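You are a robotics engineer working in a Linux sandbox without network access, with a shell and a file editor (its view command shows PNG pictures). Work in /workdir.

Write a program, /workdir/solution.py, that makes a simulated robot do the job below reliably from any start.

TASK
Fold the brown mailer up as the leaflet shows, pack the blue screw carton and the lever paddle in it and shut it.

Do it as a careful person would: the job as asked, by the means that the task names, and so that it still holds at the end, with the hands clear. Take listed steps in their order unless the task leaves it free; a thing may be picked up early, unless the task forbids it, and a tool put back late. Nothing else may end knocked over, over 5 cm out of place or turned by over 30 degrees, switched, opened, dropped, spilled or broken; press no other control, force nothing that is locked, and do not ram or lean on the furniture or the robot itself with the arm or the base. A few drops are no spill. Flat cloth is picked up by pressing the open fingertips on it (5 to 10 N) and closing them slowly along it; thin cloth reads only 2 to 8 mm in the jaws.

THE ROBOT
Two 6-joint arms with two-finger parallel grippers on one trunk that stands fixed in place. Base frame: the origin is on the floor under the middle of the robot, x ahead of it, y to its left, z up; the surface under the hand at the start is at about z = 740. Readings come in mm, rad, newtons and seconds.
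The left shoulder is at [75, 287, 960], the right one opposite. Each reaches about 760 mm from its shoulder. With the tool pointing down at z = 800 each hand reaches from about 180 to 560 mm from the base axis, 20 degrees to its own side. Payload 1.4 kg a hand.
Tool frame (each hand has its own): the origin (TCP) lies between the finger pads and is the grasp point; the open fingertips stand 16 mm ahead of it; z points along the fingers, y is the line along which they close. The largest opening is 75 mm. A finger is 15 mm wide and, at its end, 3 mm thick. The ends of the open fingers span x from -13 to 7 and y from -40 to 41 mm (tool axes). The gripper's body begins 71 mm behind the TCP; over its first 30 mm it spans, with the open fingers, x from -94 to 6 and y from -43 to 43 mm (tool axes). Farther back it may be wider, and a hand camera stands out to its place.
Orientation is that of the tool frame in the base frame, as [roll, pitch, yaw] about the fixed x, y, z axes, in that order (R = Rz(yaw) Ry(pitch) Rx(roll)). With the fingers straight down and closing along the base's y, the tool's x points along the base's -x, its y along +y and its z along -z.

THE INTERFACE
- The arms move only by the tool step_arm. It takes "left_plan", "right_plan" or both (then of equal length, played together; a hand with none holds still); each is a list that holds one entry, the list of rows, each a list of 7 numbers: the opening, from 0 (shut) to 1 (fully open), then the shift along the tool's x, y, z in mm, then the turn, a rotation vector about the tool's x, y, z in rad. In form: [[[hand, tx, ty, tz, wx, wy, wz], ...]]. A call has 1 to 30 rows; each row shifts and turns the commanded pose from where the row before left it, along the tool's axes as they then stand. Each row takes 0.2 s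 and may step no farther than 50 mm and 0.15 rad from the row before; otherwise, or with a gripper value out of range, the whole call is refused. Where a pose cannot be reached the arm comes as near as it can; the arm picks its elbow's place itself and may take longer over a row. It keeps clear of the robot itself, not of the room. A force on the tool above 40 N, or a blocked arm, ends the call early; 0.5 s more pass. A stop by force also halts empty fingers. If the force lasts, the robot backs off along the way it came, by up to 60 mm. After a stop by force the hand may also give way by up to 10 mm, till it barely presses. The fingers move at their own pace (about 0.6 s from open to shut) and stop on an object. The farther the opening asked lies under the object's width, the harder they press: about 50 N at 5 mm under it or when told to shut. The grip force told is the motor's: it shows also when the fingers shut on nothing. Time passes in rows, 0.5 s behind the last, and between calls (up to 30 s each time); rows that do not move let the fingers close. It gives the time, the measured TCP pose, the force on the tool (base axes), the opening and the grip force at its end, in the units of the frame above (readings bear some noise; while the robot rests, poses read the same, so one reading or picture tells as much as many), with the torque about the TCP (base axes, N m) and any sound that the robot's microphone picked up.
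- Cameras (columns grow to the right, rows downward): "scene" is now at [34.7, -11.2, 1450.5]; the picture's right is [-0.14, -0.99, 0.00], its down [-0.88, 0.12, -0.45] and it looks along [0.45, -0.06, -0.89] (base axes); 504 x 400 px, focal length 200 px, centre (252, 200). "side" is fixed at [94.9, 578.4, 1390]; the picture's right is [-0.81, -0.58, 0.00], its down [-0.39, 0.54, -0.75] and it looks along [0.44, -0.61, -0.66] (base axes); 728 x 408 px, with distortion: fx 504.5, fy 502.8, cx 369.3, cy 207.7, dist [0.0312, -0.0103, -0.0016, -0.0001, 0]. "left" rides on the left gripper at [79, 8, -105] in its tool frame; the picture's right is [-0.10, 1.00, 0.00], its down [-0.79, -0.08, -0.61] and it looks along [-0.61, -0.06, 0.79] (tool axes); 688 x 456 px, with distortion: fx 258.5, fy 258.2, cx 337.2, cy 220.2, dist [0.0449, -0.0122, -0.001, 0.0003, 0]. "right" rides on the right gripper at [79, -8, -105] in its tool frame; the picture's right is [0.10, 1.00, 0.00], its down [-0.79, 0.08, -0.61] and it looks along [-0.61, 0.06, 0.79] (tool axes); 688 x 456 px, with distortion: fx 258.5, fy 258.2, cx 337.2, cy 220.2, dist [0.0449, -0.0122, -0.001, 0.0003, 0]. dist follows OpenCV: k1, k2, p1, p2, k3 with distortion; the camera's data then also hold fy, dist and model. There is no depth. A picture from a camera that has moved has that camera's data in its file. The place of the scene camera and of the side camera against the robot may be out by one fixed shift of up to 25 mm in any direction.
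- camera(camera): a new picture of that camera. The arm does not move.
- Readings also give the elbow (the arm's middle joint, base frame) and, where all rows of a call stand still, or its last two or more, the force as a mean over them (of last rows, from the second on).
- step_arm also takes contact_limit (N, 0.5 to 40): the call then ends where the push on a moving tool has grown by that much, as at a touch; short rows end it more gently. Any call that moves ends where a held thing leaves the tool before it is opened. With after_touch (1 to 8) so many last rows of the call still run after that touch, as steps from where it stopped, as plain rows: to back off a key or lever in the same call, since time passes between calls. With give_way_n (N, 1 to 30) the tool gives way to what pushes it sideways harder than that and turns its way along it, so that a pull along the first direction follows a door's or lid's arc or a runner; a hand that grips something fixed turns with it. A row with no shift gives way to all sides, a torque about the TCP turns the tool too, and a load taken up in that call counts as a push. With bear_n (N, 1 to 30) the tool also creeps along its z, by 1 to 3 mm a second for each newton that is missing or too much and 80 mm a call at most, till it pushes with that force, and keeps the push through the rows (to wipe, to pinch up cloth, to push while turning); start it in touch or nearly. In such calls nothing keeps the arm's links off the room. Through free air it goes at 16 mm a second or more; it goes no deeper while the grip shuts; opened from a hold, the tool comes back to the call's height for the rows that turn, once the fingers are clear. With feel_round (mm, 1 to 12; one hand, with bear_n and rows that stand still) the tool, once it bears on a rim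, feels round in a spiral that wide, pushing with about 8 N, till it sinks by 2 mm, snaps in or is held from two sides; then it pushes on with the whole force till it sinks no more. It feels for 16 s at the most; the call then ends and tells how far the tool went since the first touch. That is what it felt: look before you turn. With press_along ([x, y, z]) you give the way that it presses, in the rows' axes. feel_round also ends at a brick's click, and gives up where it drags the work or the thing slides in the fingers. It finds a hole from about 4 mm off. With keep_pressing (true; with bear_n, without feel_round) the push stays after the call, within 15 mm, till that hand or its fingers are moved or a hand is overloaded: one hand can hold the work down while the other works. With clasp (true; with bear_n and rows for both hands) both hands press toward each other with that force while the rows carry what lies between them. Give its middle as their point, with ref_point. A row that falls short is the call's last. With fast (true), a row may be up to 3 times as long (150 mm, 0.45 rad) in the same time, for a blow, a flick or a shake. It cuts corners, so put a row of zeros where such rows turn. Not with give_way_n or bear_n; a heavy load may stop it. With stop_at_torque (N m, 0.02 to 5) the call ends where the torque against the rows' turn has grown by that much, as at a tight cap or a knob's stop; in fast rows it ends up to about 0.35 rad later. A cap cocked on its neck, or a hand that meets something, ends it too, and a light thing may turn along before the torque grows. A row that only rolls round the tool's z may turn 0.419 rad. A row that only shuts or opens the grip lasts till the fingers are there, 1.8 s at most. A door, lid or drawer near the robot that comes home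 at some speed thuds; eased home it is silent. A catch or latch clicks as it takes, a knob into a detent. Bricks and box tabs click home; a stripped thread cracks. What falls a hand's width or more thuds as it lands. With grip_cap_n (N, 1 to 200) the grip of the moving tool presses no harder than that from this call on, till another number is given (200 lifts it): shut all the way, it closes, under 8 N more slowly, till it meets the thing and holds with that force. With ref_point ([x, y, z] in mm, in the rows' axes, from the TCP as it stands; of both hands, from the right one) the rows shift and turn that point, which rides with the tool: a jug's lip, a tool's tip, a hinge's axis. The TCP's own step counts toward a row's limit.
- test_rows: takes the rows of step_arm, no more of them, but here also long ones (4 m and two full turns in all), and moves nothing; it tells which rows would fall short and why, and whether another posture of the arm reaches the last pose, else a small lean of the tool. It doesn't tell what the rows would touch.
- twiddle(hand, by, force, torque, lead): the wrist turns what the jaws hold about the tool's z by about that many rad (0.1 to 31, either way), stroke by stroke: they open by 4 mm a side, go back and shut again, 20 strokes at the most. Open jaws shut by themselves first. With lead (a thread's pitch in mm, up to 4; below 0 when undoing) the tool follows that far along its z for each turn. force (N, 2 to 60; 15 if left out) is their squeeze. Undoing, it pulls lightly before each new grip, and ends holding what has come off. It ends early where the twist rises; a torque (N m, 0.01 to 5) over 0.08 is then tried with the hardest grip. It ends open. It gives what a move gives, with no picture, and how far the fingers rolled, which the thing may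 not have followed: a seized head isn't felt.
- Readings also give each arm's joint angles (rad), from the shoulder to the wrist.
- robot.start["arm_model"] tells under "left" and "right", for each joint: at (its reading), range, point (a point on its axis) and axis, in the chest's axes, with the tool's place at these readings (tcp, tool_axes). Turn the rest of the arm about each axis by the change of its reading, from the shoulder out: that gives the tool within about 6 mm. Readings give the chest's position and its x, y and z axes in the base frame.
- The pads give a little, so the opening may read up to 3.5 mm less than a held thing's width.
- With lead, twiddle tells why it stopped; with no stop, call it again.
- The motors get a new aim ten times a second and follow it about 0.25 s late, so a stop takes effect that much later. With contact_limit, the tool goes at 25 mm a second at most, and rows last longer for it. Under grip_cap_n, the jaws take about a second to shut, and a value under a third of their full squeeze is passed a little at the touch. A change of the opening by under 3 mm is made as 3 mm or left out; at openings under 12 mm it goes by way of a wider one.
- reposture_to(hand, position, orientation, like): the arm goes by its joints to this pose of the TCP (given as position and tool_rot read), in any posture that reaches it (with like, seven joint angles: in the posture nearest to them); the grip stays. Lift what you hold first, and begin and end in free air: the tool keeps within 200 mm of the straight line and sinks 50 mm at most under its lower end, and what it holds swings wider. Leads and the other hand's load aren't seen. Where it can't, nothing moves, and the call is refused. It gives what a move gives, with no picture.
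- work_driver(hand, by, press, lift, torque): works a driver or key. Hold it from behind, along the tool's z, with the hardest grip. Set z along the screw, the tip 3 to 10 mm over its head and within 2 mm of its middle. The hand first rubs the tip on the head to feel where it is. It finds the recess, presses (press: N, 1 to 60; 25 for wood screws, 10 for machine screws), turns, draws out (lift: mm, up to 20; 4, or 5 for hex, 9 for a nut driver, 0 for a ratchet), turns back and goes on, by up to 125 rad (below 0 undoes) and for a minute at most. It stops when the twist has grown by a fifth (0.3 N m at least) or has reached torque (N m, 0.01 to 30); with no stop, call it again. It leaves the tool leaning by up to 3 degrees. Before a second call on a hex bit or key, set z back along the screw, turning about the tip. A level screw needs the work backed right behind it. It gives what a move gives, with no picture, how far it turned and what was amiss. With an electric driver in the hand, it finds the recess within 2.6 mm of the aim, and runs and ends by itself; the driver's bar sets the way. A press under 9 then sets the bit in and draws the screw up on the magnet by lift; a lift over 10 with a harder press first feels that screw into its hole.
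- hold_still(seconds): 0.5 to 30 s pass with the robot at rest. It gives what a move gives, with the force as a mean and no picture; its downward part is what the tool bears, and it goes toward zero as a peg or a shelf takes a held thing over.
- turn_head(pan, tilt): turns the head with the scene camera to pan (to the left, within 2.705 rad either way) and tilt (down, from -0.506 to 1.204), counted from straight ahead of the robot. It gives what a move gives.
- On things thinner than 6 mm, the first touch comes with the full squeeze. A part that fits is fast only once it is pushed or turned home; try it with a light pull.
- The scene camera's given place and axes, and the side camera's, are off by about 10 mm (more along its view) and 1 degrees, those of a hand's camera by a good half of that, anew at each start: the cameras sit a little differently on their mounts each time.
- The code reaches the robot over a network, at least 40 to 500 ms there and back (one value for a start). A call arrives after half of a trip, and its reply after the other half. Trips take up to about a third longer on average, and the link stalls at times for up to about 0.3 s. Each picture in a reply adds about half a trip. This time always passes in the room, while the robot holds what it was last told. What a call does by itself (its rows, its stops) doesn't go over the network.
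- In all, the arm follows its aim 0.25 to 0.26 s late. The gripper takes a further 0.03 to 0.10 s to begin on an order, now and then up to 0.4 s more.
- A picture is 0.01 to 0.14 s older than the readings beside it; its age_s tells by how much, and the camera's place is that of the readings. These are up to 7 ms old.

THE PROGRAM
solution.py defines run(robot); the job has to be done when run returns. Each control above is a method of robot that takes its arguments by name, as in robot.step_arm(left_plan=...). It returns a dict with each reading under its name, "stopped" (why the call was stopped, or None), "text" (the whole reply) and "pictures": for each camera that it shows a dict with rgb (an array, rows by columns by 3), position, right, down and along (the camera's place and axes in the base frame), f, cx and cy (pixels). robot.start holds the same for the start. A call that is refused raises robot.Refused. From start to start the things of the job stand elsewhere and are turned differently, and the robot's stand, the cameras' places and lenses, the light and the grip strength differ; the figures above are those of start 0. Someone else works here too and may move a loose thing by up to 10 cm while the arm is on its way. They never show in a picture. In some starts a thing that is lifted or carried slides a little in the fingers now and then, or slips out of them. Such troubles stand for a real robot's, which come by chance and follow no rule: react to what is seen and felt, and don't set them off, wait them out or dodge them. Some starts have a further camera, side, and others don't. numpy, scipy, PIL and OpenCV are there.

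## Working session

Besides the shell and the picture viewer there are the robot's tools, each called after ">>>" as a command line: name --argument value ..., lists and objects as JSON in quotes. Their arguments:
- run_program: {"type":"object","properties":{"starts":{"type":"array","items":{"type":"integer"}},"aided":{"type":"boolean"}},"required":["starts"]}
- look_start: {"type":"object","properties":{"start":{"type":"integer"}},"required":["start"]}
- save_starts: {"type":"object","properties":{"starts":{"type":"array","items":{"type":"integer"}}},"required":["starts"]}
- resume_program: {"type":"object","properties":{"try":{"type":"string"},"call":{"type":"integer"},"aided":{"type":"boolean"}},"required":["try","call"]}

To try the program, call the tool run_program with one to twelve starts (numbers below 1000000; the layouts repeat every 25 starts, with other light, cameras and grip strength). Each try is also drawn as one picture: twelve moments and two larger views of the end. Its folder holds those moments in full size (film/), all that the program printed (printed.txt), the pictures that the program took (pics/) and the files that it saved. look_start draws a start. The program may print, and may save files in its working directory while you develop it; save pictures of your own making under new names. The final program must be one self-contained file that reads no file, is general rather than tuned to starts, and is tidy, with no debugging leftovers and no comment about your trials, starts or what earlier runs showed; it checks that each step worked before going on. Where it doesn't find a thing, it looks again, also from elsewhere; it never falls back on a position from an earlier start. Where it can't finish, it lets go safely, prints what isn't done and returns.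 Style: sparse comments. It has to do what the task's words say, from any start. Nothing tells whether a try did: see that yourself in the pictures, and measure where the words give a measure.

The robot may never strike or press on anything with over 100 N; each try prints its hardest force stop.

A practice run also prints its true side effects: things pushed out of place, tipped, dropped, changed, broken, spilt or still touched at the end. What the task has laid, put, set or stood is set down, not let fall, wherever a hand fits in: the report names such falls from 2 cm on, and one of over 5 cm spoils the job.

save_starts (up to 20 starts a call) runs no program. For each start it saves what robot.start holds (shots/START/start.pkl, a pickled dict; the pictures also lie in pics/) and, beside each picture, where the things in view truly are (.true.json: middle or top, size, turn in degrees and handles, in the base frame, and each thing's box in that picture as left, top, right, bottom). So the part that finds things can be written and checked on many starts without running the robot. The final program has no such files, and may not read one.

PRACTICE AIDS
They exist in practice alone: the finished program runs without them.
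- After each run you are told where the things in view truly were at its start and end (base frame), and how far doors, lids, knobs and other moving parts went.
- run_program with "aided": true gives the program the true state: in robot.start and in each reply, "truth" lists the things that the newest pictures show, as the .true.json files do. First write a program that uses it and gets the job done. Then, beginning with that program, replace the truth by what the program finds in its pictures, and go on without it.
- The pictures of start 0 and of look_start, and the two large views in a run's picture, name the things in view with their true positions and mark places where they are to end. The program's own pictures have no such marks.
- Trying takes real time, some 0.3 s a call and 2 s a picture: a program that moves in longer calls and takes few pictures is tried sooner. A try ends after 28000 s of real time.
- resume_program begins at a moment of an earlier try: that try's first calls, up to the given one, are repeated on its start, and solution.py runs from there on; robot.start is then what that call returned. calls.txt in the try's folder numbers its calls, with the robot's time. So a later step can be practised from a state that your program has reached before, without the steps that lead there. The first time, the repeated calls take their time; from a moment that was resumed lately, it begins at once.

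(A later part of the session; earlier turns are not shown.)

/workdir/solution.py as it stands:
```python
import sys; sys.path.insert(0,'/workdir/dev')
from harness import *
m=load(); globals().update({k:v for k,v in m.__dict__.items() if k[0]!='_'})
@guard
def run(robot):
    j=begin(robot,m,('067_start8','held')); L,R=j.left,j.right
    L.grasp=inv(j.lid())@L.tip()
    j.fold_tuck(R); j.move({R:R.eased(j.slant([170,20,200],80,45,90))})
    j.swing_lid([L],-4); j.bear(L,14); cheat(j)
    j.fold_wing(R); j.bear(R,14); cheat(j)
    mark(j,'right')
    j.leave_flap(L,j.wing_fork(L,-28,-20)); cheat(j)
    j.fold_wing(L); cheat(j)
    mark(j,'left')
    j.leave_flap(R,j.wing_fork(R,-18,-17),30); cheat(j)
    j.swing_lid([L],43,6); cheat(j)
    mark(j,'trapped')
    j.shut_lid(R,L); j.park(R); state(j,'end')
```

```bash
cd /workdir; cat dev/p5_job.py
```

```text
# ---------------------------------------------------------------- front and back walls

class Walls(Hands):
    def turned(self, side):
        """Where the mailer lies while its long walls are folded: the lid toward that side."""
        return flat(max(370, self.edge + 62), -80 * side, -90 + 85 * side)

    def square(self):
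        """Where the mailer lies for the rest of the job: the lid away from the robot."""
        return flat(max(380, self.edge + 70), 0, -90)

    def lid_side(self):
        return 1 if wrap(yaw_of(self.box) + 90) > 0 else -1

    def front_forks(self, pitches):
        return [(arm, Fork(arm, self.hinge("front", along), way, pitch))
                for pitch in pitches for along in (-28, 28, -60, 60) for arm in self.arms for way in (1, -1)]

    def stand_front(self):
        """Lifts the front wall far enough to serve as a handle."""
        forks = sorted(self.front_forks((0, 8, 16, 24, 30, 35)), key=lambda c: c[1].pitch - 2 * c[1].force)
        for arm, fork in forks:
            if all(map(arm.reaches, (raised(fork(-5, 3, 0, 75), 95), fork(-12, 3, -3, 60), fork(5, 3, 46, 75), fork(-12, 3, 46, 0)))):
                break
        else:
            raise Failed("no hand reaches the front wall")
        self.slack.add("front")
        self.lift(arm, fork, 64.9, (32, 42, 42) if self.angles.get("front", 0) < 20 else (42, 42))
        self.park(arm)
        self.angles["front"] = 45
        self.observe({"front": 25})
        return self.angles["front"] > 45

    def bring(self, goal):
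        """Slides the mailer toward goal by its front wall, as far as one grip allows."""
        count = 2 + int(max(gap(self.box, goal)[0] / 22, gap(self.box, goal)[1] / 0.09))
        way = [between(self.box, goal, k / count) for k in range(count + 1)]
        best = (0,)
        for arm, fork in self.front_forks((20, 8, 30)):
            grip = inv(self.box) @ fork(-CARD / 2, 26, 0, CARD)
            if best[0] <= count and arm.reaches(raised(fork(-15, 26, 0, 75), 70)):
                reach = next((k for k, B in enumerate(way) if not arm.reaches(raised(B @ grip, 60))), count + 1)
                best = max(best, (reach, arm, fork, grip), key=lambda c: c[0])
        if best[0] < 2:
            raise Failed("no hand can move the mailer")
        reach, arm, fork, grip = best
        note('bring', arm.name, reach, count + 1, fork.pitch, fork.way)
        self.travel({arm: raised(fork(-15, 26, 0, 75), 70)}, grips={arm: [1]}, grip_cap_n=200)
        self.move({arm: fork(-15, 26, 0, 75)}, step=18, free=False)
        widths = np.linspace(75, 11, 9)[1:]
        self.follow({arm: [fork(-min(15, w / 2), 26, 0, w) for w in widths]}, grips={arm: widths / 75}, rest=0)
        self.jaws({arm: 0}, grip_cap_n=30)
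        dbg('pinched', arm, fork.frame)
        self.follow({arm: [raised(B @ grip, 3) for B in way[:reach]] + [way[reach - 1] @ grip]}, rest=2)
        self.box = way[reach - 1]
        self.let_go(arm, 0.6, 80)
        self.park(arm)
        self.observe({"front": 15})
        return moved(self.box, goal) < 28

    def lift_tuck(self):
        s = self.lid_side()
        arm = self.arm_at(s)
        self.slack.add("tuck")
        self.lift(arm, Fork(arm, self.hinge("tuck", -20 * s), -s), 58.4, (35, 38))
        self.angles["tuck"] = 25

    def raise_back(self):
        """A finger goes in under the tuck flap, swings lid and back wall over and flattens the wall on the floor."""
        s = self.lid_side()
        arm, holder = self.arm_at(s), self.arm_at(-s)
        self.hold(holder, self.slant([-10 * s, -20, 4], 0, 24, -90 * s))
        self.observe()

        def finger(y, z, lean):
            return self.slant([-10 * s, y, z], 180, lean, -90 * s)

        crease, low, steep = self.hinge("back"), finger(0, 0, 55)[:3, :3], finger(0, 0, 48)[:3, :3]
        self.travel({arm: finger(315, 75, 55)}, grips={arm: [0]})
        self.move({arm: finger(305, 6, 55)}, step=15, free=False)
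        self.move({arm: finger(270, 5, 55)}, step=8, free=False)
        self.slack |= {"back", "lid", ("back ear", 1), ("back ear", -1)}
        arc = [(10 * s, *station) for station in BACK_ARC]
        self.sweep(arm, crease, arc[:9], low, 3)
        dbg('up', arm, crease)
        self.sweep(arm, crease, arc[8:], [low] + [steep] * 3, 4.8, step=8)
        self.flatten(arm, crease)
        self.sweep(arm, crease, [(10 * s, 150, 55), (10 * s, 60, 55)], steep, 0)
        self.release(holder, 90)
        self.move({arm: [finger(200, 50, 48), arm.above(finger(240, 0, 20), 230)]}, step=35)
        self.park()
        self.angles.update({"back": 80, "lid": -28, ("back ear", 1): -34, ("back ear", -1): -34})
        self.observe({"back": 25, "lid": 20, "tuck": 15, ("back ear", 1): 15, ("back ear", -1): 15})
        return self.angles["back"] > 72

    def raise_front(self):
        s = self.lid_side()
        arm, holder = self.arm_at(-s), self.arm_at(s)
        spot, start = self.at(-55 * s, 22, 4, -90 * s, 10), self.slant([40 * s, -135, 35], 0, 52, -90 * s)
        self.travel({holder: [holder.above(spot, h) for h in (250, 170, 100)]})
        self.hold(holder, spot)
        self.travel({arm: raised(start, 70)}, grips={arm: [0]})
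        self.move({arm: start}, step=20)
        crease, orient = self.hinge("front"), start[:3, :3]
        self.slack |= {("front ear", 1), ("front ear", -1)}
        self.sweep(arm, crease, [(40 * s, 24, 78), (40 * s, 36, 58), (40 * s, 100, 56)], orient, 3.5)
        self.sweep(arm, crease, [(40 * s, 100, 56), (40 * s, 150, 56)], orient, 4.5)
        self.flatten(arm, crease)
        self.sweep(arm, crease, [(40 * s, 160, 56), (40 * s, 75, 58), (40 * s, 60, 90)], orient, 0)
        self.release(holder, 90)
        self.move({holder: holder.above(spot, 250)})
        self.park()
        self.angles.update({"front": 85, ("front ear", 1): -34, ("front ear", -1): -34})
        self.observe({"front": 20, "back": 8, "lid": 8, ("front ear", 1): 15, ("front ear", -1): 15})
        return self.angles["front"] > 74


# The finger's way round the back wall's crease: angle and radius.
BACK_ARC = [(1, 213), (8, 205), (20, 196), (32, 188), (48, 178), (66, 165), (76, 110), (82, 60), (100, 52), (125, 55), (140, 55), (165, 55)]


# ---------------------------------------------------------------- ears and side walls

class Sides(Walls):
    def steady(self, arm):
        """One hand pins the floor on its own side, clear of walls and lid."""
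        s = -arm.side
        T = self.slant([s * 30, -19, 4], s * 60, 28, s * 22)
        self.travel({arm: [raised(arm.goal, max(0, TABLE + 110 - arm.goal[2, 3])), raised(T, 110)]}, grips={arm: [0]})
        self.hold(arm, T)

    def fold_ear(self, arm, s, f):
        """Swings an ear flat against its wall; s is 1 on the right and f is 1 at the back."""
        x, z = np.array([s, 0, 0]), np.array([0, -f, 0])
        crease = self.box @ pose([s * 90, f * HALF_DEPTH, CARD / 2], about([1, 0, 0], -f * SAG[f]) @ np.c_[x, np.cross(z, x), z])
        for k, (retreat, path) in enumerate(EAR_PATHS[f]):
            stations = [(s * f * height, angle, radius) for height, angle, radius, *_ in path]
            poses = [arm.eased(pose(apply(crease, about([0, -1, 0], angle) @ [radius, along, 0]),
                                    self.slant([0, 0, 0], s * azimuth, lean, s * heading)[:3, :3]))
                     for (along, angle, radius), (*_, azimuth, lean, heading) in zip(stations, path)]
            turns = [T[:3, :3] for T in poses]
            outside = pose(poses[0][:3, 3] + self.box[:3, :3] @ [s * 50, 0, 0], turns[0])
            if k == 0:
                self.travel({arm: arm.above(outside, 85)}, grips={arm: [0]})
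            self.move({arm: [arm.above(outside, 40), poses[0]]}, step=22)
            dbg('start', arm, crease)
            self.sweep(arm, crease, stations, turns, 0.8, step=9, rest=2)
            dbg('end', arm, crease, ('scene',))
            if retreat:
                back = [(along, angle, radius + 6) for along, angle, radius in stations[:-retreat - 1:-1]]
                self.sweep(arm, crease, back, turns[:-retreat - 1:-1], 0, step=20, rest=0)
            self.follow({arm: [arm.tip() @ pose([0, 0, -d]) for d in (12, 35, 65)]}, rest=0)
        dbg('back', arm, crease)

    def turn_ear(self, arm, s):
        """Takes a front ear between the nearly shut jaws, turns it in beyond square and leaves it square."""
        def fork(angle, radius, pitch, aside=0, height=41, sag=6):
            wall = self.box @ pose([s * 90, -HALF_DEPTH, CARD / 2], about([1, 0, 0], sag) @ about(UP, 90 - s * (90 - angle)))
            return wall @ pose([radius, s * aside, height], facing(0, pitch))

        start = fork(12, 24, -16, -24, sag=2)
        self.travel({arm: raised(start, 55)}, grips={arm: [0.72]})
        self.move({arm: start}, step=18, free=False, exact=3)
        dbg('start', arm, None)
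        path = [fork(12, r, -16, aside, sag=3) for r, aside in ((27, -21), (30, -17), (33, -12), (35, -7), (36, -4))]
        self.follow({arm: path}, grips={arm: [0.6, 0.45, 0.3, 0.16, 0.06]}, rest=2)
        dbg('caught', arm, None)
        pitch = lambda angle: np.interp(angle, (12, 60, 110, 158), (-16, 4, 18, 24))
        self.follow({arm: [fork(a, 36 + a / 27, pitch(a)) for a in np.linspace(12, 163, 21)]}, rest=2)
        dbg('turned', arm, None)
        self.follow({arm: [fork(a, 40, 22, sag=sag) for a, sag in zip(np.linspace(148, 96, 6), np.linspace(6, 0, 6))]})
        dbg('square', arm, None)
        self.follow({arm: [arm.tip()]}, grips={arm: [0.3]})
        self.rise(arm, height=70)

    def right_wall(self, arm, f, sag):
        """Takes the front or back wall by the ear on this hand's side and turns it upright."""
        s = -arm.side
        hinge = self.box @ pose([0, f * HALF_DEPTH, CARD / 2])
        grip = inv(hinge) @ self.at(s * 90, f * 27, 33, 0, 24 + 6 * f)
        path = [hinge @ pose(R=about([1, 0, 0], -f * a)) @ grip for a in np.linspace(sag, -6, 3 + int(sag / 5))]
        self.travel({arm: raised(path[0], 55)}, grips={arm: [0.45]})
        self.move({arm: path[0]}, step=18, free=False)
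        self.jaws({arm: 0}, grip_cap_n=14)
        dbg('ear pinched', arm, None)
        self.follow({arm: path[1:]}, push={arm: self.box[:3, :3] @ [0, -1.5 * f, -3]}, rest=2)
        dbg('righted', arm, None)

    def lift_side(self, arm):
        s = -arm.side
        self.lift(arm, Fork(arm, self.hinge(("inner", s), -30 * s), s, 14), 65.3, (28, 30))

    def roll_side(self, arm):
        s = -arm.side
        fork = Fork(arm, self.hinge(("outer", s)), s)
        start = fork(*ROLL[0][:6])
        self.travel({arm: raised(start, 85)}, grips={arm: [0]})
        self.move({arm: start}, step=15, free=False)
        self.trace(arm, fork, ROLL[:9])
        dbg('over', arm, fork.frame, (arm.name,))
        self.trace(arm, fork, ROLL[8:], rest=2)
        dbg('in', arm, fork.frame, (arm.name,))
        return self.latch(arm, fork.frame)

    def latch(self, arm, crease):
        """Works the tabs into their slots: the rail behind the fingers drags the rim down, the jaws draw the tabs over."""
        outward, clicks = crease[:3, 0], self.clicks

        def drag(weight, inward, opening, cap, lean=0, tips=6):
            T = arm.tip()
            T = pose(T[:3, 3] - 2.5 * UP + 0.2 * (tips - inward) * outward, about(crease[:3, 1], -lean) @ T[:3, :3])
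            force = -weight * UP - inward * outward
            self.follow({arm: [T]}, push={arm: np.r_[force + tips * outward, np.cross(T[:3, :3] @ RAIL, force)]},
                        grips={arm: [opening / 75]}, grip_cap_n=cap, rest=2)
            dbg(f'drag {weight} {inward} {opening} {cap}', arm, crease)

        drag(12, 0, 15, 200, tips=0)
        drag(20, 2, 15, 200, tips=0)
        drag(22, 8, 15, 200, tips=0)
        for _ in range(4):
            drag(20, 6, 0, 28, tips=8)
            drag(20, 6, 0, 200, tips=8)
            for _ in range(3):
                if self.clicks == clicks:
                    drag(24, 14, 0, 2, lean=2)
            if self.clicks == clicks:
                drag(24, 10, 22, 200, tips=0)
            if self.clicks > clicks:
                return True

    def clamp_side(self, arm):
        """Takes the finished side wall between the jaws and holds the mailer down by it."""
        s = -arm.side
        T = self.at(s * 89.5, 0, 30, 0, 24)
        self.travel({arm: [raised(arm.goal, max(0, TABLE + 100 - arm.goal[2, 3])), raised(T, 70)]}, grips={arm: [0.5]}, grip_cap_n=200)
        self.move({arm: T}, step=18, free=False)
        self.jaws({arm: 0}, grip_cap_n=25)
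        self.bear(arm, 16)

    def fold_ears(self, arm):
        s, holder = -arm.side, self.arm_at(-arm.side)
        self.steady(holder)
        self.observe({"back": 8, "lid": 8})
        self.fold_ear(arm, s, 1)
        self.angles["back ear", s] = 88
        self.observe({"back": 12})
        self.turn_ear(arm, s)
        self.angles["front ear", s] = 82
        shot(self, arm)
        self.release(holder, 110)
        self.park()
        self.observe({"back": 12, "lid": 8})
        return True

    def close_right(self):
        arm, holder = self.right, self.left
        self.steady(holder)
        self.lift_side(arm)
        self.angles["inner", 1] = 15
        self.release(holder, 110)
        self.right_wall(holder, 1, np.clip(90 - self.angles["back"], 4, 40))
        self.jaws({holder: 0}, grip_cap_n=30)
        self.bear(holder, 16)
        self.angles["back"] = 90
        self.observe({"back": 8, ("inner", 1): 10})
        self.right_wall(arm, -1, 6)
        self.let_go(arm)
        self.observe()
        latched = self.roll_side(arm)
        self.let_go(arm, 0.55, 90)
        self.settle_side(1)
        self.observe()
        return latched

    def close_left(self):
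        arm, holder = self.left, self.right
        self.clamp_side(holder)
        self.let_go(arm)
        self.observe()
        self.lift_side(arm)
        self.angles["inner", -1] = 15
        self.observe({("inner", -1): 10})
        latched = self.roll_side(arm)
        self.let_go(arm, 0.55, 90)
        self.let_go(holder, 0.55, 90)
        self.settle_side(-1)
        self.park()
        self.observe({"lid": 10, "tuck": 10})
        return latched

    def settle_side(self, s):
        fixed = {"back": 90, "front": 89, ("back ear", s): 90, ("front ear", s): 90, ("outer", s): 89.6, ("rim", s): 82, ("inner", s): 97}
        self.angles.update(fixed)
        self.slack -= set(fixed)


# How far the back (1) and front (-1) walls tend to lean outward, in degrees.
SAG = {1: 14, -1: 5}

# For each stroke: how many stations to go back by, then stations of the fingertip's height, angle and radius
# with the azimuth, lean and heading of the fingers.
EAR_PATHS = {
    1: [(0, [(22, -66, 64, 95, 44, -10), (24, -46, 36, 95, 44, -10), (26, -12, 28, 95, 46, -12), (28, 32, 25, 88, 50, -18), (28, 76, 26, 78, 53, -24)]),
        (4, [(28, 6, 56, 88, 50, 88), (28, 22, 33, 88, 50, 88), (28, 60, 26, 85, 50, 85), (26, 90, 26, 75, 50, 80), (22, 118, 26, 60, 50, 75),
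< truncated lines 307-308 >
...8, 36, 60), (16, -12, 29, 50, 40, 60), (18, 32, 26, 60, 45, 60), (18, 76, 26, 75, 44, 60),
              (15, 118, 28, 92, 36, 60), (12, 156, 30, 120, 27, 60)])],
}

# The inner fingertip's way round a side wall's crease: u, z, lean, jaw width, pitch, along, push along u and z.
ROLL = [(160, 8, -52, 0, 20, 10, 0, 0), (108, 3, -52, 0, 20, 10, -0.8, 0), (97, 21, -52, 0, 22, 10, -0.5, 0.5),
        (75, 44, -46, 0, 30, 15, -0.7, 0.9), (42, 73, -38, 0, 40, 22, -1.3, 0.7), (42, 73, -38, 50, 40, 22, -1.3, 0.7),
        (2, 86, -32, 50, 46, 28, -2, 0), (-21, 85, -26, 50, 48, 30, -2, -1.2), (-36, 75, -22, 50, 48, 30, -1, -2.5),
        (-36, 62, -18, 48, 48, 30, 0, -3), (-33, 45, -10, 42, 48, 30, 0.5, -3), (-24, 30, -3, 30, 48, 32, 0.5, -2),
        (-18, 24, 0, 22, 49, 33, 0, -2), (-11, 21, 0, 15, 49, 33, 0, -4)]
RAIL = np.array([4, 0, -87])


# ---------------------------------------------------------------- the two items

class Packer(Sides):
    def grasp_pose(self, arm, item, place, choices):
        """How this hand takes the item across its width, or None; a choice is a skew, a pitch and a roll."""
        for skew, pitch, roll in choices:
            for flip in sorted((0, 180), key=lambda a: abs(wrap(yaw_of(place) + a - arm.bearing(place[:3, 3])))):
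                toward = np.sign(wrap(arm.bearing(place[:3, 3]) - yaw_of(place) - flip))
                T = place @ pose([item.hold, 0, 5 + 0.3 * roll], facing(flip + toward * skew, pitch, toward * roll))
                if arm.reaches(T) and arm.reaches(raised(T, 25)):
                    return T

    def pick(self, item, place, choices):
        """Looks again from just above the item and takes it; gives the hand and its pose in the item's frame."""
        arm = self.arm_at(np.sign(place[1, 3]))
        for _ in range(4):
            T = self.grasp_pose(arm, item, place, choices)
            if T is None:
                raise Failed(f"the {item.name} is out of reach")
            self.travel({arm: arm.above(T, 80)}, grips={arm: [1]}, grip_cap_n=200)
            before, (x, y) = place, place[:2, 3]
            place = search_item(self.look(arm), item, (x - 110, x + 110), (y - 110, y + 110))
            if place is None:
                raise Failed(f"the {item.name} is no longer where it was")
            if gap(before, place)[0] < 14:
                break
        T = self.grasp_pose(arm, item, place, choices)
        if T is None:
            raise Failed(f"the {item.name} is out of reach")
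        self.move({arm: raised(T, 24)}, step=18, exact=2.5)
        self.move({arm: T}, step=8, free=False)
        self.jaws({arm: 0}, grip_cap_n=item.squeeze)
        if DRY[0]: arm.opening = item.width
        dbg('picked', arm, place)
        if not 12 < arm.opening < item.width + 12:
            raise Failed(f"the jaws missed the {item.name}")
        return arm, inv(place) @ arm.tip()

    def put(self, arm, item, T, over):
        """Carries the held item low through the poses in over, sets it down at T and lets go."""
        self.move({arm: raised(arm.goal, 18)}, step=9, free=False, carrying=True)
        self.travel({arm: over}, carrying=True)
        self.move({arm: raised(T, 25)}, step=18, free=False, exact=3, carrying=True)
        self.follow({arm: [raised(T, h) for h in (17, 10, 5, 2, 0, -2)]}, push={arm: [down(f) for f in (0, 0, 0, 0, 2, 4)]})
        dbg('set', arm, None)
        self.follow({arm: [arm.tip()] * 2}, grips={arm: [min(1, (arm.opening + 14) / 75)]}, grip_cap_n=200, rest=2)
        self.rise(arm, height=95)

    def swept(self):
        """Points of the table that the mailer or the hands will pass over while it is folded."""
        turned, square = self.turned(self.lid_side()), self.square()
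        body = EDGE_POINTS[EDGE_POINTS[:, 1] < 130]
        shares = np.linspace(0, 1, 10)
        return np.concatenate([apply(between(self.box, turned, t), EDGE_POINTS[::3]) for t in shares]
                              + [apply(between(turned, square, t), body[::3]) for t in shares]
                              + [square[:3, 3] + np.mgrid[-90:131:20, -380:381:20, 0:1].reshape(3, -1).T])

    def clear_away(self, item):
        """Moves an item that lies in the way, or is awkward to reach, to the side."""
        place, swept = self.find_item(item), self.swept()
        side = np.sign(place[1, 3])

        def handy(P, room):
            return np.linalg.norm(swept - P[:3, 3], axis=1).min() > room and self.grasp_pose(self.arm_at(side), item, P, PLAIN) is not None

        if handy(place, 55):
            return True
        spots = [flat(x, side * y, 0) for x in np.arange(max(330, self.edge + 70), self.edge + 400, 20) for y in range(300, 500, 20)]
        spot = next(P for P in sorted(spots, key=lambda P: np.hypot(P[0, 3] - 400, abs(P[1, 3]) - 460)) if handy(P, 75))
        arm, grip = self.pick(item, place, PLAIN + SLANTED)
        goals = [spot @ pose(R=about(UP, a)) @ grip for a in range(0, 360, 15)]
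        goal = min(filter(arm.reaches, goals), key=lambda G: abs(yaw_of(G @ inv(pose(R=facing())))))
        self.put(arm, item, goal, [raised(goal, 28)])
        return handy(self.find_item(item), 50)

    def pack(self, item):
        arm, grip = self.pick(item, self.find_item(item), PLAIN)
        goal = min((self.box @ pose([item.slot, 4, CARD], about(UP, a)) @ grip for a in (90, -90)), key=lambda G: gap(G, self.at(0, 0, 0))[1])
        beside = pose(apply(self.box, [-arm.side * 200, -10, 28]), goal[:3, :3])
        self.put(arm, item, goal, [beside, raised(beside, 62), raised(goal, 85)])
        self.park(arm)
        self.observe()
        return self.packed(item)

    def packed(self, item):
        x, y = self.box[:2, 3]
        place = search_item(self.scene(), item, (x - 80, x + 80), (y - 110, y + 110))
        return place is not None and np.all(np.abs(apply(inv(self.box), place[:3, 3])[:2]) < (70, 40))


PLAIN = [(0, 20, roll) for roll in (0, 6, 12)]
SLANTED = [(0, 32, 0), (0, 32, 12), (0, 8, 12), (15, 32, 12), (0, 42, 12), (15, 42, 15), (30, 42, 15)]


# ---------------------------------------------------------------- the lid

class Job(Packer):
    def wing_fork(self, arm, along, pitch):
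        s = -arm.side
        return Fork(arm, self.hinge(("wing", s), s * along), s, pitch)

    def take_lid(self, arm):
        """Pinches the lid and its flat wing from the side, which stands the lid upright."""
        self.angles["lid"] = 0
        fork = self.wing_fork(arm, -28, -20)
        self.travel({arm: arm.near(fork(76, 16, -90, 75, along=10))}, grips={arm: [1]}, grip_cap_n=200)
        self.move({arm: fork(-14, 16, -90, 75)}, step=18, exact=2.5)
        dbg('astride', arm, fork.frame)
        widths = (66, 57, 48, 39, 30, 21, 12)
        self.follow({arm: [fork(-14, min(16, w / 2), -90, w) for w in widths]}, grips={arm: [w / 75 for w in widths]}, rest=0)
        self.jaws({arm: 0}, grip_cap_n=30)
        dbg('lid pinched', arm, fork.frame)
        arm.grasp = inv(self.lid()) @ arm.tip()

    def lid(self, angle=None):
        return self.box @ folded(self.angles if angle is None else {"back": 90, "lid": angle})["lid"]

    def swing_lid(self, arms, angle, weight=8):
        """Turns the lid to this angle by the hands that hold it."""
        steps = np.linspace(self.angles["lid"], angle, 3 + int(abs(angle - self.angles["lid"]) / 6))[1:]
        self.follow({arm: [self.lid(a) @ arm.grasp for a in steps] for arm in arms}, push={arm: down(weight) for arm in arms}, rest=2)
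        self.angles = {**self.angles, "lid": angle}
        dbg('swung', arms[0], None)

    def fold_flap(self, arm, crease, start, end, stiffness):
        """One finger pushes a flap of the lid round its crease, while the other passes behind the lid."""
        def station(angle, radius, width=56, push=1.0):
            c, s = np.cos(np.radians(angle)), np.sin(np.radians(angle))
            force = push * np.clip(20 + angle, 0, 29 + 0.4 * angle) * stiffness / radius
            return radius * c, radius * s, np.interp(angle, (0, 100), (-78, -90)), width, crease.pitch, 0, -s * force, c * force

        angle, radius, push = start - 26, 47, 1.0
        first = station(angle, radius, push=0)
        outside = crease(first[0] + 34, *first[1:4])
        self.travel({arm: [arm.near(outside @ pose([0, 0, -30])), outside]}, grips={arm: [56 / 75]}, grip_cap_n=200)
        self.move({arm: crease(*first[:4])}, step=18, exact=2.5)
        for _ in range(8):
            goal = min(angle + 34, end)
            self.trace(arm, crease, [station(angle, radius, push=push), station(goal, np.interp(goal, (0, 120), (46, 36)), push=push)], step=9)
            u, _, z = apply(inv(crease.frame), arm.tip()[:3, 3]) + [0, 0, 28]
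            before, angle, radius = angle, np.degrees(np.arctan2(z, u)), np.hypot(u, z)
            dbg(f'arc {angle:.0f} {radius:.0f} {push:.1f}', arm, crease.frame)
            push += 0.4 * (angle < before + 16)
            if angle > end - 12:
                return station(angle, radius)
        raise Failed("a flap of the lid does not fold")

    def fold_tuck(self, arm):
        crease = Fork(arm, self.hinge("tuck", -25), 1, 20)
        self.fold_flap(arm, crease, 22, 118, 2.5)
        self.leave_flap(arm, crease, 56)

    def fold_wing(self, arm):
        """Folds this hand's wing well in and keeps it between the jaws, against the lid."""
        crease = self.wing_fork(arm, -18, -17)
        last = self.fold_flap(arm, crease, 0, 118, 1.7)
        self.trace(arm, crease, [last, (-21, 28, -90, 31, -17, 0, -1.5, -1), (-24, 16, -90, 18, -17, 0, -1, 0), (-24, 7, -90, 9, -17, 0, 0, 0)], step=8)
        self.jaws({arm: 0}, grip_cap_n=22)
        dbg('wing in', arm, crease.frame)
        arm.grasp = inv(self.lid()) @ arm.goal

    def ridge(self, arm, elevation):
        return Fork(arm, self.lid(90 - elevation) @ CREASES["tuck"][0] @ pose([0, -30, 0]), 1, 15)

    def shut_lid(self, arm, holder):
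        """Leads the tuck flap in behind the front wall and presses the lid home."""
        crease = self.ridge(arm, 47)
        T = crease(*RIDGE[0][:6])
        self.travel({arm: [arm.near(arm.goal @ pose([0, 0, -30])), arm.eased(self.slant([150, 0, 200], 70, 45, 90)), arm.near(T @ pose([0, 0, -35]))]},
                    grips={arm: [RIDGE[0][3] / 75]}, grip_cap_n=200)
        self.move({arm: T}, step=15, exact=2)
        dbg('astride', arm, crease.frame)
        self.trace(arm, crease, RIDGE[:3], step=8)
        dbg('ridge', arm, crease.frame)
        self.trace(arm, crease, RIDGE[2:], step=8, rest=2)
        dbg('ridge', arm, crease.frame)
        T = arm.goal
        self.follow({arm: [arm.tip()]}, push={arm: 2.5 * T[:3, 2]})
        self.leave_flap(holder, self.wing_fork(holder, -18, -17), 23)
        self.travel({holder: [holder.near(holder.goal @ pose([0, 0, -30])), self.parked(holder)]})
        dbg('holder gone', arm, None)
        self.box = pose((arm.tip()[:3, 3] - T[:3, 3]) * [1, 1, 0]) @ self.box
        self.follow({arm: [self.ridge(arm, e)(*RIDGE[-1][:6]) for e in np.linspace(44, 18, 9)]}, push={arm: down(2.5)})
        dbg('entered', arm, None)
        T = arm.tip()
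        finger = np.array([0, np.sign(T[:3, 1] @ self.box[:3, 1]), 0])
        spot, upright = apply(T, finger * arm.opening / 2), self.at(0, 0, 0, 90, 15, -6)

        def on_finger(rows):
            path, pushes = [], []
            for place, width, share, weight in rows:
                R = between(T, upright, share)[:3, :3]
                force = -weight * (UP + 0.3 * (place[2] > TABLE + 72) * self.box[:3, 1])
                path.append(pose(place - R @ finger * width / 2, R))
                pushes.append(np.r_[force, np.cross(R @ finger * width / 2, force)])
            self.follow({arm: path}, push={arm: pushes}, grips={arm: [row[1] / 75 for row in rows]})
            dbg(f'on finger {np.round(apply(inv(self.box), apply(arm.tip(), finger * arm.opening / 2)))} {np.round(apply(inv(self.box), place))}', arm, None)

        on_finger([(spot, w, share, 3.5) for w, share in ((38, 0.12), (41, 0.27), (44, 0.42), (47, 0.56))])
        on_finger([(spot, w, share, 3.5) for w, share in ((52, 0.7), (58, 0.85), (64, 1), (70, 1))])
        home = spot - 4 * self.box[:3, 1] + (TABLE + 70 - spot[2]) * UP
        on_finger([(spot + (home - spot) * t, 70, 1, 5 + 3 * t) for t in (0.25, 0.5, 0.75, 1)])
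        for force in (10, 18):
            T = raised(arm.tip(), -2)
            self.follow({arm: [T]}, push={arm: np.r_[-force * UP, np.cross(T[:3, :3] @ finger * 35, -force * UP)]}, rest=2)
            dbg('press', arm, None)
        self.release(arm, 70)

    def leave_flap(self, arm, fork, width=30):
        arm.press = 0
        T = arm.tip()
        self.follow({arm: [T] * 3}, grips={arm: [arm.grip, width / 75]}, grip_cap_n=200)
        self.follow({arm: [pose(T[:3, 3] + d * fork.frame[:3, 0], T[:3, :3]) for d in (6, 14, 24, 36, 50, 70)]})
        dbg('left', arm, fork.frame)

    def fold_lid_flaps(self):
        left, right = self.arms
        self.take_lid(left)
        self.swing_lid([left], 25)
        left.press = 10
        self.observe()
        self.fold_tuck(right)
        self.move({right: right.eased(self.slant([170, 20, 200], 80, 45, 90))})
        self.swing_lid([left], -4)
        self.bear(left, 14)
        self.angles["tuck"] = 65
        self.observe()
        self.fold_wing(right)
        self.bear(right, 14)
        self.angles["wing", 1] = 172
        self.leave_flap(left, self.wing_fork(left, -28, -20))
        self.observe()
        self.fold_wing(left)
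        self.leave_flap(right, self.wing_fork(right, -18, -17))
        self.angles.update({("wing", 1): 103, ("wing", -1): 172})
        self.observe()
        self.swing_lid([left], 43, 6)
        self.observe()
        return True

    def close(self):
        self.shut_lid(self.right, self.left)
        self.angles.update({"lid": 90, "tuck": 88, ("wing", -1): 103})
        self.slack = set()
        self.park()
        self.observe()
        return True

    def recover(self):
        for arm in self.arms:
            self.let_go(arm, min(1, arm.opening / 75 + 0.25), 90)
        self.park()
        self.observe(dict.fromkeys(self.slack, 15))

    def ensure(self, what, step, *arguments, tries=3):
        """Does a step again until it tells that it has worked."""
        for _ in range(tries):
            mark(self, what)
            try:
                if step(*arguments):
                    return
            except Failed as error:
                note(what, error)
                self.recover()
        raise Failed(f"could not {what}")


# The same for the front fingertip round the tuck flap's crease, with the other fingertip ending on the lid.
RIDGE = [(32, 33, -136, 60, 15, 0, 0, 0), (16, 42, -136, 64, 15, 0, -1, 0.5), (1, 42, -134, 61, 15, 0, -3, 0),
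         (-12, 38, -129, 50, 15, 0, -4.5, -0.5), (-22, 31, -123, 38, 15, 0, -4.5, 0.5)]
```

```bash
cd /workdir; cat dev/harness.py; cat dev/dry.py 2>/dev/null; cat dry.py 2>/dev/null
```

```text
"""dev only: builds the program from its parts, adds checkpoints, logging and debug pictures"""
import os, sys, pickle, types, glob, time, traceback
import numpy as np
np.set_printoptions(precision=1,suppress=True,linewidth=220)
def load():
    m=types.ModuleType('prog'); sys.modules['prog']=m; m.note=note; m.dbg=dbg; m.mark=mark; m.DRY=DRY
    for f in sorted(glob.glob('/workdir/dev/p[0-9]_*.py')): exec(compile(open(f).read(),f,'exec'),m.__dict__)
    return m
LOG=[None]
def note(*a):
    s=' '.join(str(round(float(x),1)) if isinstance(x,(float,np.floating)) else str(x) for x in a)
    if LOG[0] is None: print(s)
    else: LOG[0].write(s+'\n'); LOG[0].flush()
class Wrap:
    def __init__(s,robot,n=0): s.r=robot; s.n=n; s.start=robot.start; s.Refused=robot.Refused; s.truth=robot.start.get('truth'); s.last=__import__('collections').defaultdict(int,robot.start); s.T={}
    def __getattr__(s,k):
        f=getattr(s.r,k)
        def g(**kw):
            prev=s.last; t=time.time(); r=f(**kw); s.n+=1; a=s.T.setdefault(k,[0,0,0]); a[0]+=1; a[1]+=time.time()-t; a[2]+=r.get('time_s',s.last.get('time_s',0))-s.last.get('time_s',0); TIMES.update(s.T)
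            if r.get('truth'): s.truth=r['truth']; KNOW.update({t['name']:t for t in r['truth']})
            if 'time_s' in r: s.last=r
            for key in r:
                if key not in KNOWN and key!='stops so far' and not key.startswith('stopped') and not key.startswith(('left_','right_')) and 'joints allow' not in key: note('  [',s.n,key,':',r[key],']')
            if r.get('stopped'): note('  [',s.n,'STOPPED',r['stopped'][:70],'forces before',prev['left_contact_force'],prev['right_contact_force'],'after',r['left_contact_force'],r['right_contact_force'],']')
            return r
        return g
KNOWN={'stopped','text','time_s','chest position','chest axes','head pan, tilt','truth','pictures','taken'}
def short(n): return n.replace('brown mailer ','').replace('right ','R').replace('left ','L').replace(' wall','').replace('front ear','fe').replace('back ear','be').replace('lid wing','wing')
def state(job,tag='',cams=('scene',)):
    """takes pictures (so the truth is fresh) and logs the true angles"""
    if DRY[0]: return {}
    T={t['name']:t for t in job.robot.truth or []} if not cams else {}
    for c in cams:
        p=job.look({'left':job.left,'right':job.right}.get(c)); SHOTS.append((f'{job.robot.n} {tag}',p.rgb,c))
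        for t in job.robot.truth or []: T[t['name']]=t
        KNOW.update({t['name']:t for t in job.robot.truth or []})
        pickle.dump((p,dict(KNOW),job.box,tag),open(f'view_{job.robot.n}.pkl','wb'))
    m=T.get('brown mailer',{})
    note(f'#{job.robot.n}',tag,'| box',m.get('centre'),m.get('yaw'),m.get('tilt'),'|',' '.join(f"{short(n)}={t['now']:.0f}" for n,t in sorted(T.items()) if 'now' in t and abs(t['now'])>1.5))
    return T
SHOTS=[]; KNOW={}; TIMES={}
def sheet():
    import cv2
    if not SHOTS: return
    ims=[]
    for tag,rgb,c in SHOTS:
        rgb=np.asarray(rgb)
        if c=='scene': rgb=rgb[90:290,110:394]
        elif c!='side': rgb=rgb[60:340,130:544]
        im=cv2.resize(rgb,(560,380),interpolation=cv2.INTER_CUBIC); im=(255*(im/255.)**0.8).astype(np.uint8)
        cv2.putText(im,tag,(5,20),0,0.6,(255,255,0),2); ims.append(im)
    for k in range(0,len(ims),12):
        P=ims[k:k+12]; P+=[P[0]*0]*(-len(P)%3)
        cv2.imwrite(f'sheet{k//12}.jpg',np.vstack([np.hstack(P[i:i+3]) for i in range(0,len(P),3)])[:,:,::-1],[1,88])
def mark(job,name):
    w=job.robot; job.robot=None
    for p in [v[0] for v in job.views]+[getattr(job,'scene',None)]:
        if p is not None: p.cache=p.small=None
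    pickle.dump((job,w.n),open(f'ck_{name}.pkl','wb')); job.robot=w
    note('== checkpoint',name,'call',w.n,'t',w.last.get('time_s'))
def begin(robot,m,ck=None):
    LOG[0]=open('log.txt','w')
    if ck is None: job=m.Job(Wrap(robot))
    else: job,n=pickle.load(open(f'/workdir/runs/{ck[0]}/ck_{ck[1]}.pkl','rb')); job.robot=Wrap(robot,n)
    JOB[0]=job; return job
JOB=[None]
def guard(f):
    def run(robot):
        t=time.time()
        try: f(robot)
        except Exception: note(traceback.format_exc()[-900:])
        finally: sheet(); JOB[0] and mark(JOB[0],'end'); note('real s',time.time()-t,{k:np.round(v) for k,v in TIMES.items()})
    return run
class Dry:
    """offline stand-in: the arms go exactly where they are sent"""
    Refused=Exception; start={}
    def __getattr__(s,k): return lambda **kw:{}
def dry(m,run):
    """runs run(robot) without the robot, to check reach"""
    import harness, io
    import coll
    def send(self,aims,grips=None,**o):
        worst=[]
        for i in range(max(map(len,aims.values()))):
            for arm,q in aims.items():
                arm.aim=q[min(i,len(q)-1)]
                if grips and arm in grips: arm.grip=grips[arm][min(i,len(grips[arm])-1)]; arm.opening=75*arm.grip
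            L,R=self.arms; worst.append(coll.clear(L,L.aim,L.grip,R,R.aim,R.grip))
        w=np.min(worst,0); ROWS[0]+=len(worst)+4
        if w.min()<15: note('  !! clearance arms/platform',w,[f'{f.name}:{f.lineno}' for f in traceback.extract_stack() if 'p3' in f.filename or 'solution' in f.filename])
        for arm,q in aims.items(): arm.q=arm.solve(GOAL.get(arm,arm.goal),q[-1])[0]-arm.cal[6:12]/1000
    GOAL={}; f0=m.Rig.follow
    def follow(self,paths,*a,**k): GOAL.update({x:p[-1] for x,p in paths.items()}); f0(self,paths,*a,**k)
    m.Rig.follow=follow; m.Rig.send=send; m.Rig.take=lambda s,r:r
    DRY[0]=True; os.makedirs('/tmp/dry',exist_ok=True); os.chdir('/tmp/dry'); run(Dry()); print(open('log.txt').read()[-4000:],'robot s',ROWS[0]*0.2)
DRY=[False]; ROWS=[0]; TRACE=[]

def dbg(tag,arm=None,frame=None,cams=()):
    """logs true angles and the arm's tip (and tilt) in a frame"""
    j=JOB[0]; m=sys.modules['prog']
    if DRY[0]: return
    T=state(j,tag,cams)
    if arm is not None:
        F=m.inv(j.box if frame is None else frame); P=F@arm.tip(); G=F@arm.goal
        note('     tip',P[:3,3],'goal',G[:3,3],'rot err',np.degrees(m.turn_of(P[:3,:3]@G[:3,:3].T)),'F',F[:3,:3]@(np.linalg.solve(arm.jacobian(arm.q,m.TIP)[1].T,arm.lag()*m.STIFFNESS*1000))[:3],'open',arm.opening,'grip',j.robot.last[arm.name+'_grip_force'])
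    return T
def cheat(j,cams=('scene',),tag='truth'):
    """box pose and angles from the truth (start 8 gauge)"""
    if DRY[0]: return
    m=sys.modules['prog']; T=state(j,tag,cams); b=T['brown mailer']; old=j.box
    j.box=m.flat(b['centre'][0]-14.8,b['centre'][1]-2.4,b['yaw']-0.3); D=m.inv(j.box)@old
    note('     believed box was off by',D[:2,3],m.yaw_of(D)); return T

def need(j,**want):
    """aborts an experiment unless these true angles are reached; resyncs the box"""
    if DRY[0]: return
    cheat(j)
    A={short(n):t['now'] for n,t in KNOW.items() if 'now' in t}
    for k,v in want.items():
        if A.get(k,0)<v: raise Exception(f'abort: {k}={A.get(k)}')

def true(name,default=0):
    return next((t['now'] for n,t in KNOW.items() if short(n)==name),default)
import solution,harness
harness.dry(solution.m,solution.run)
```

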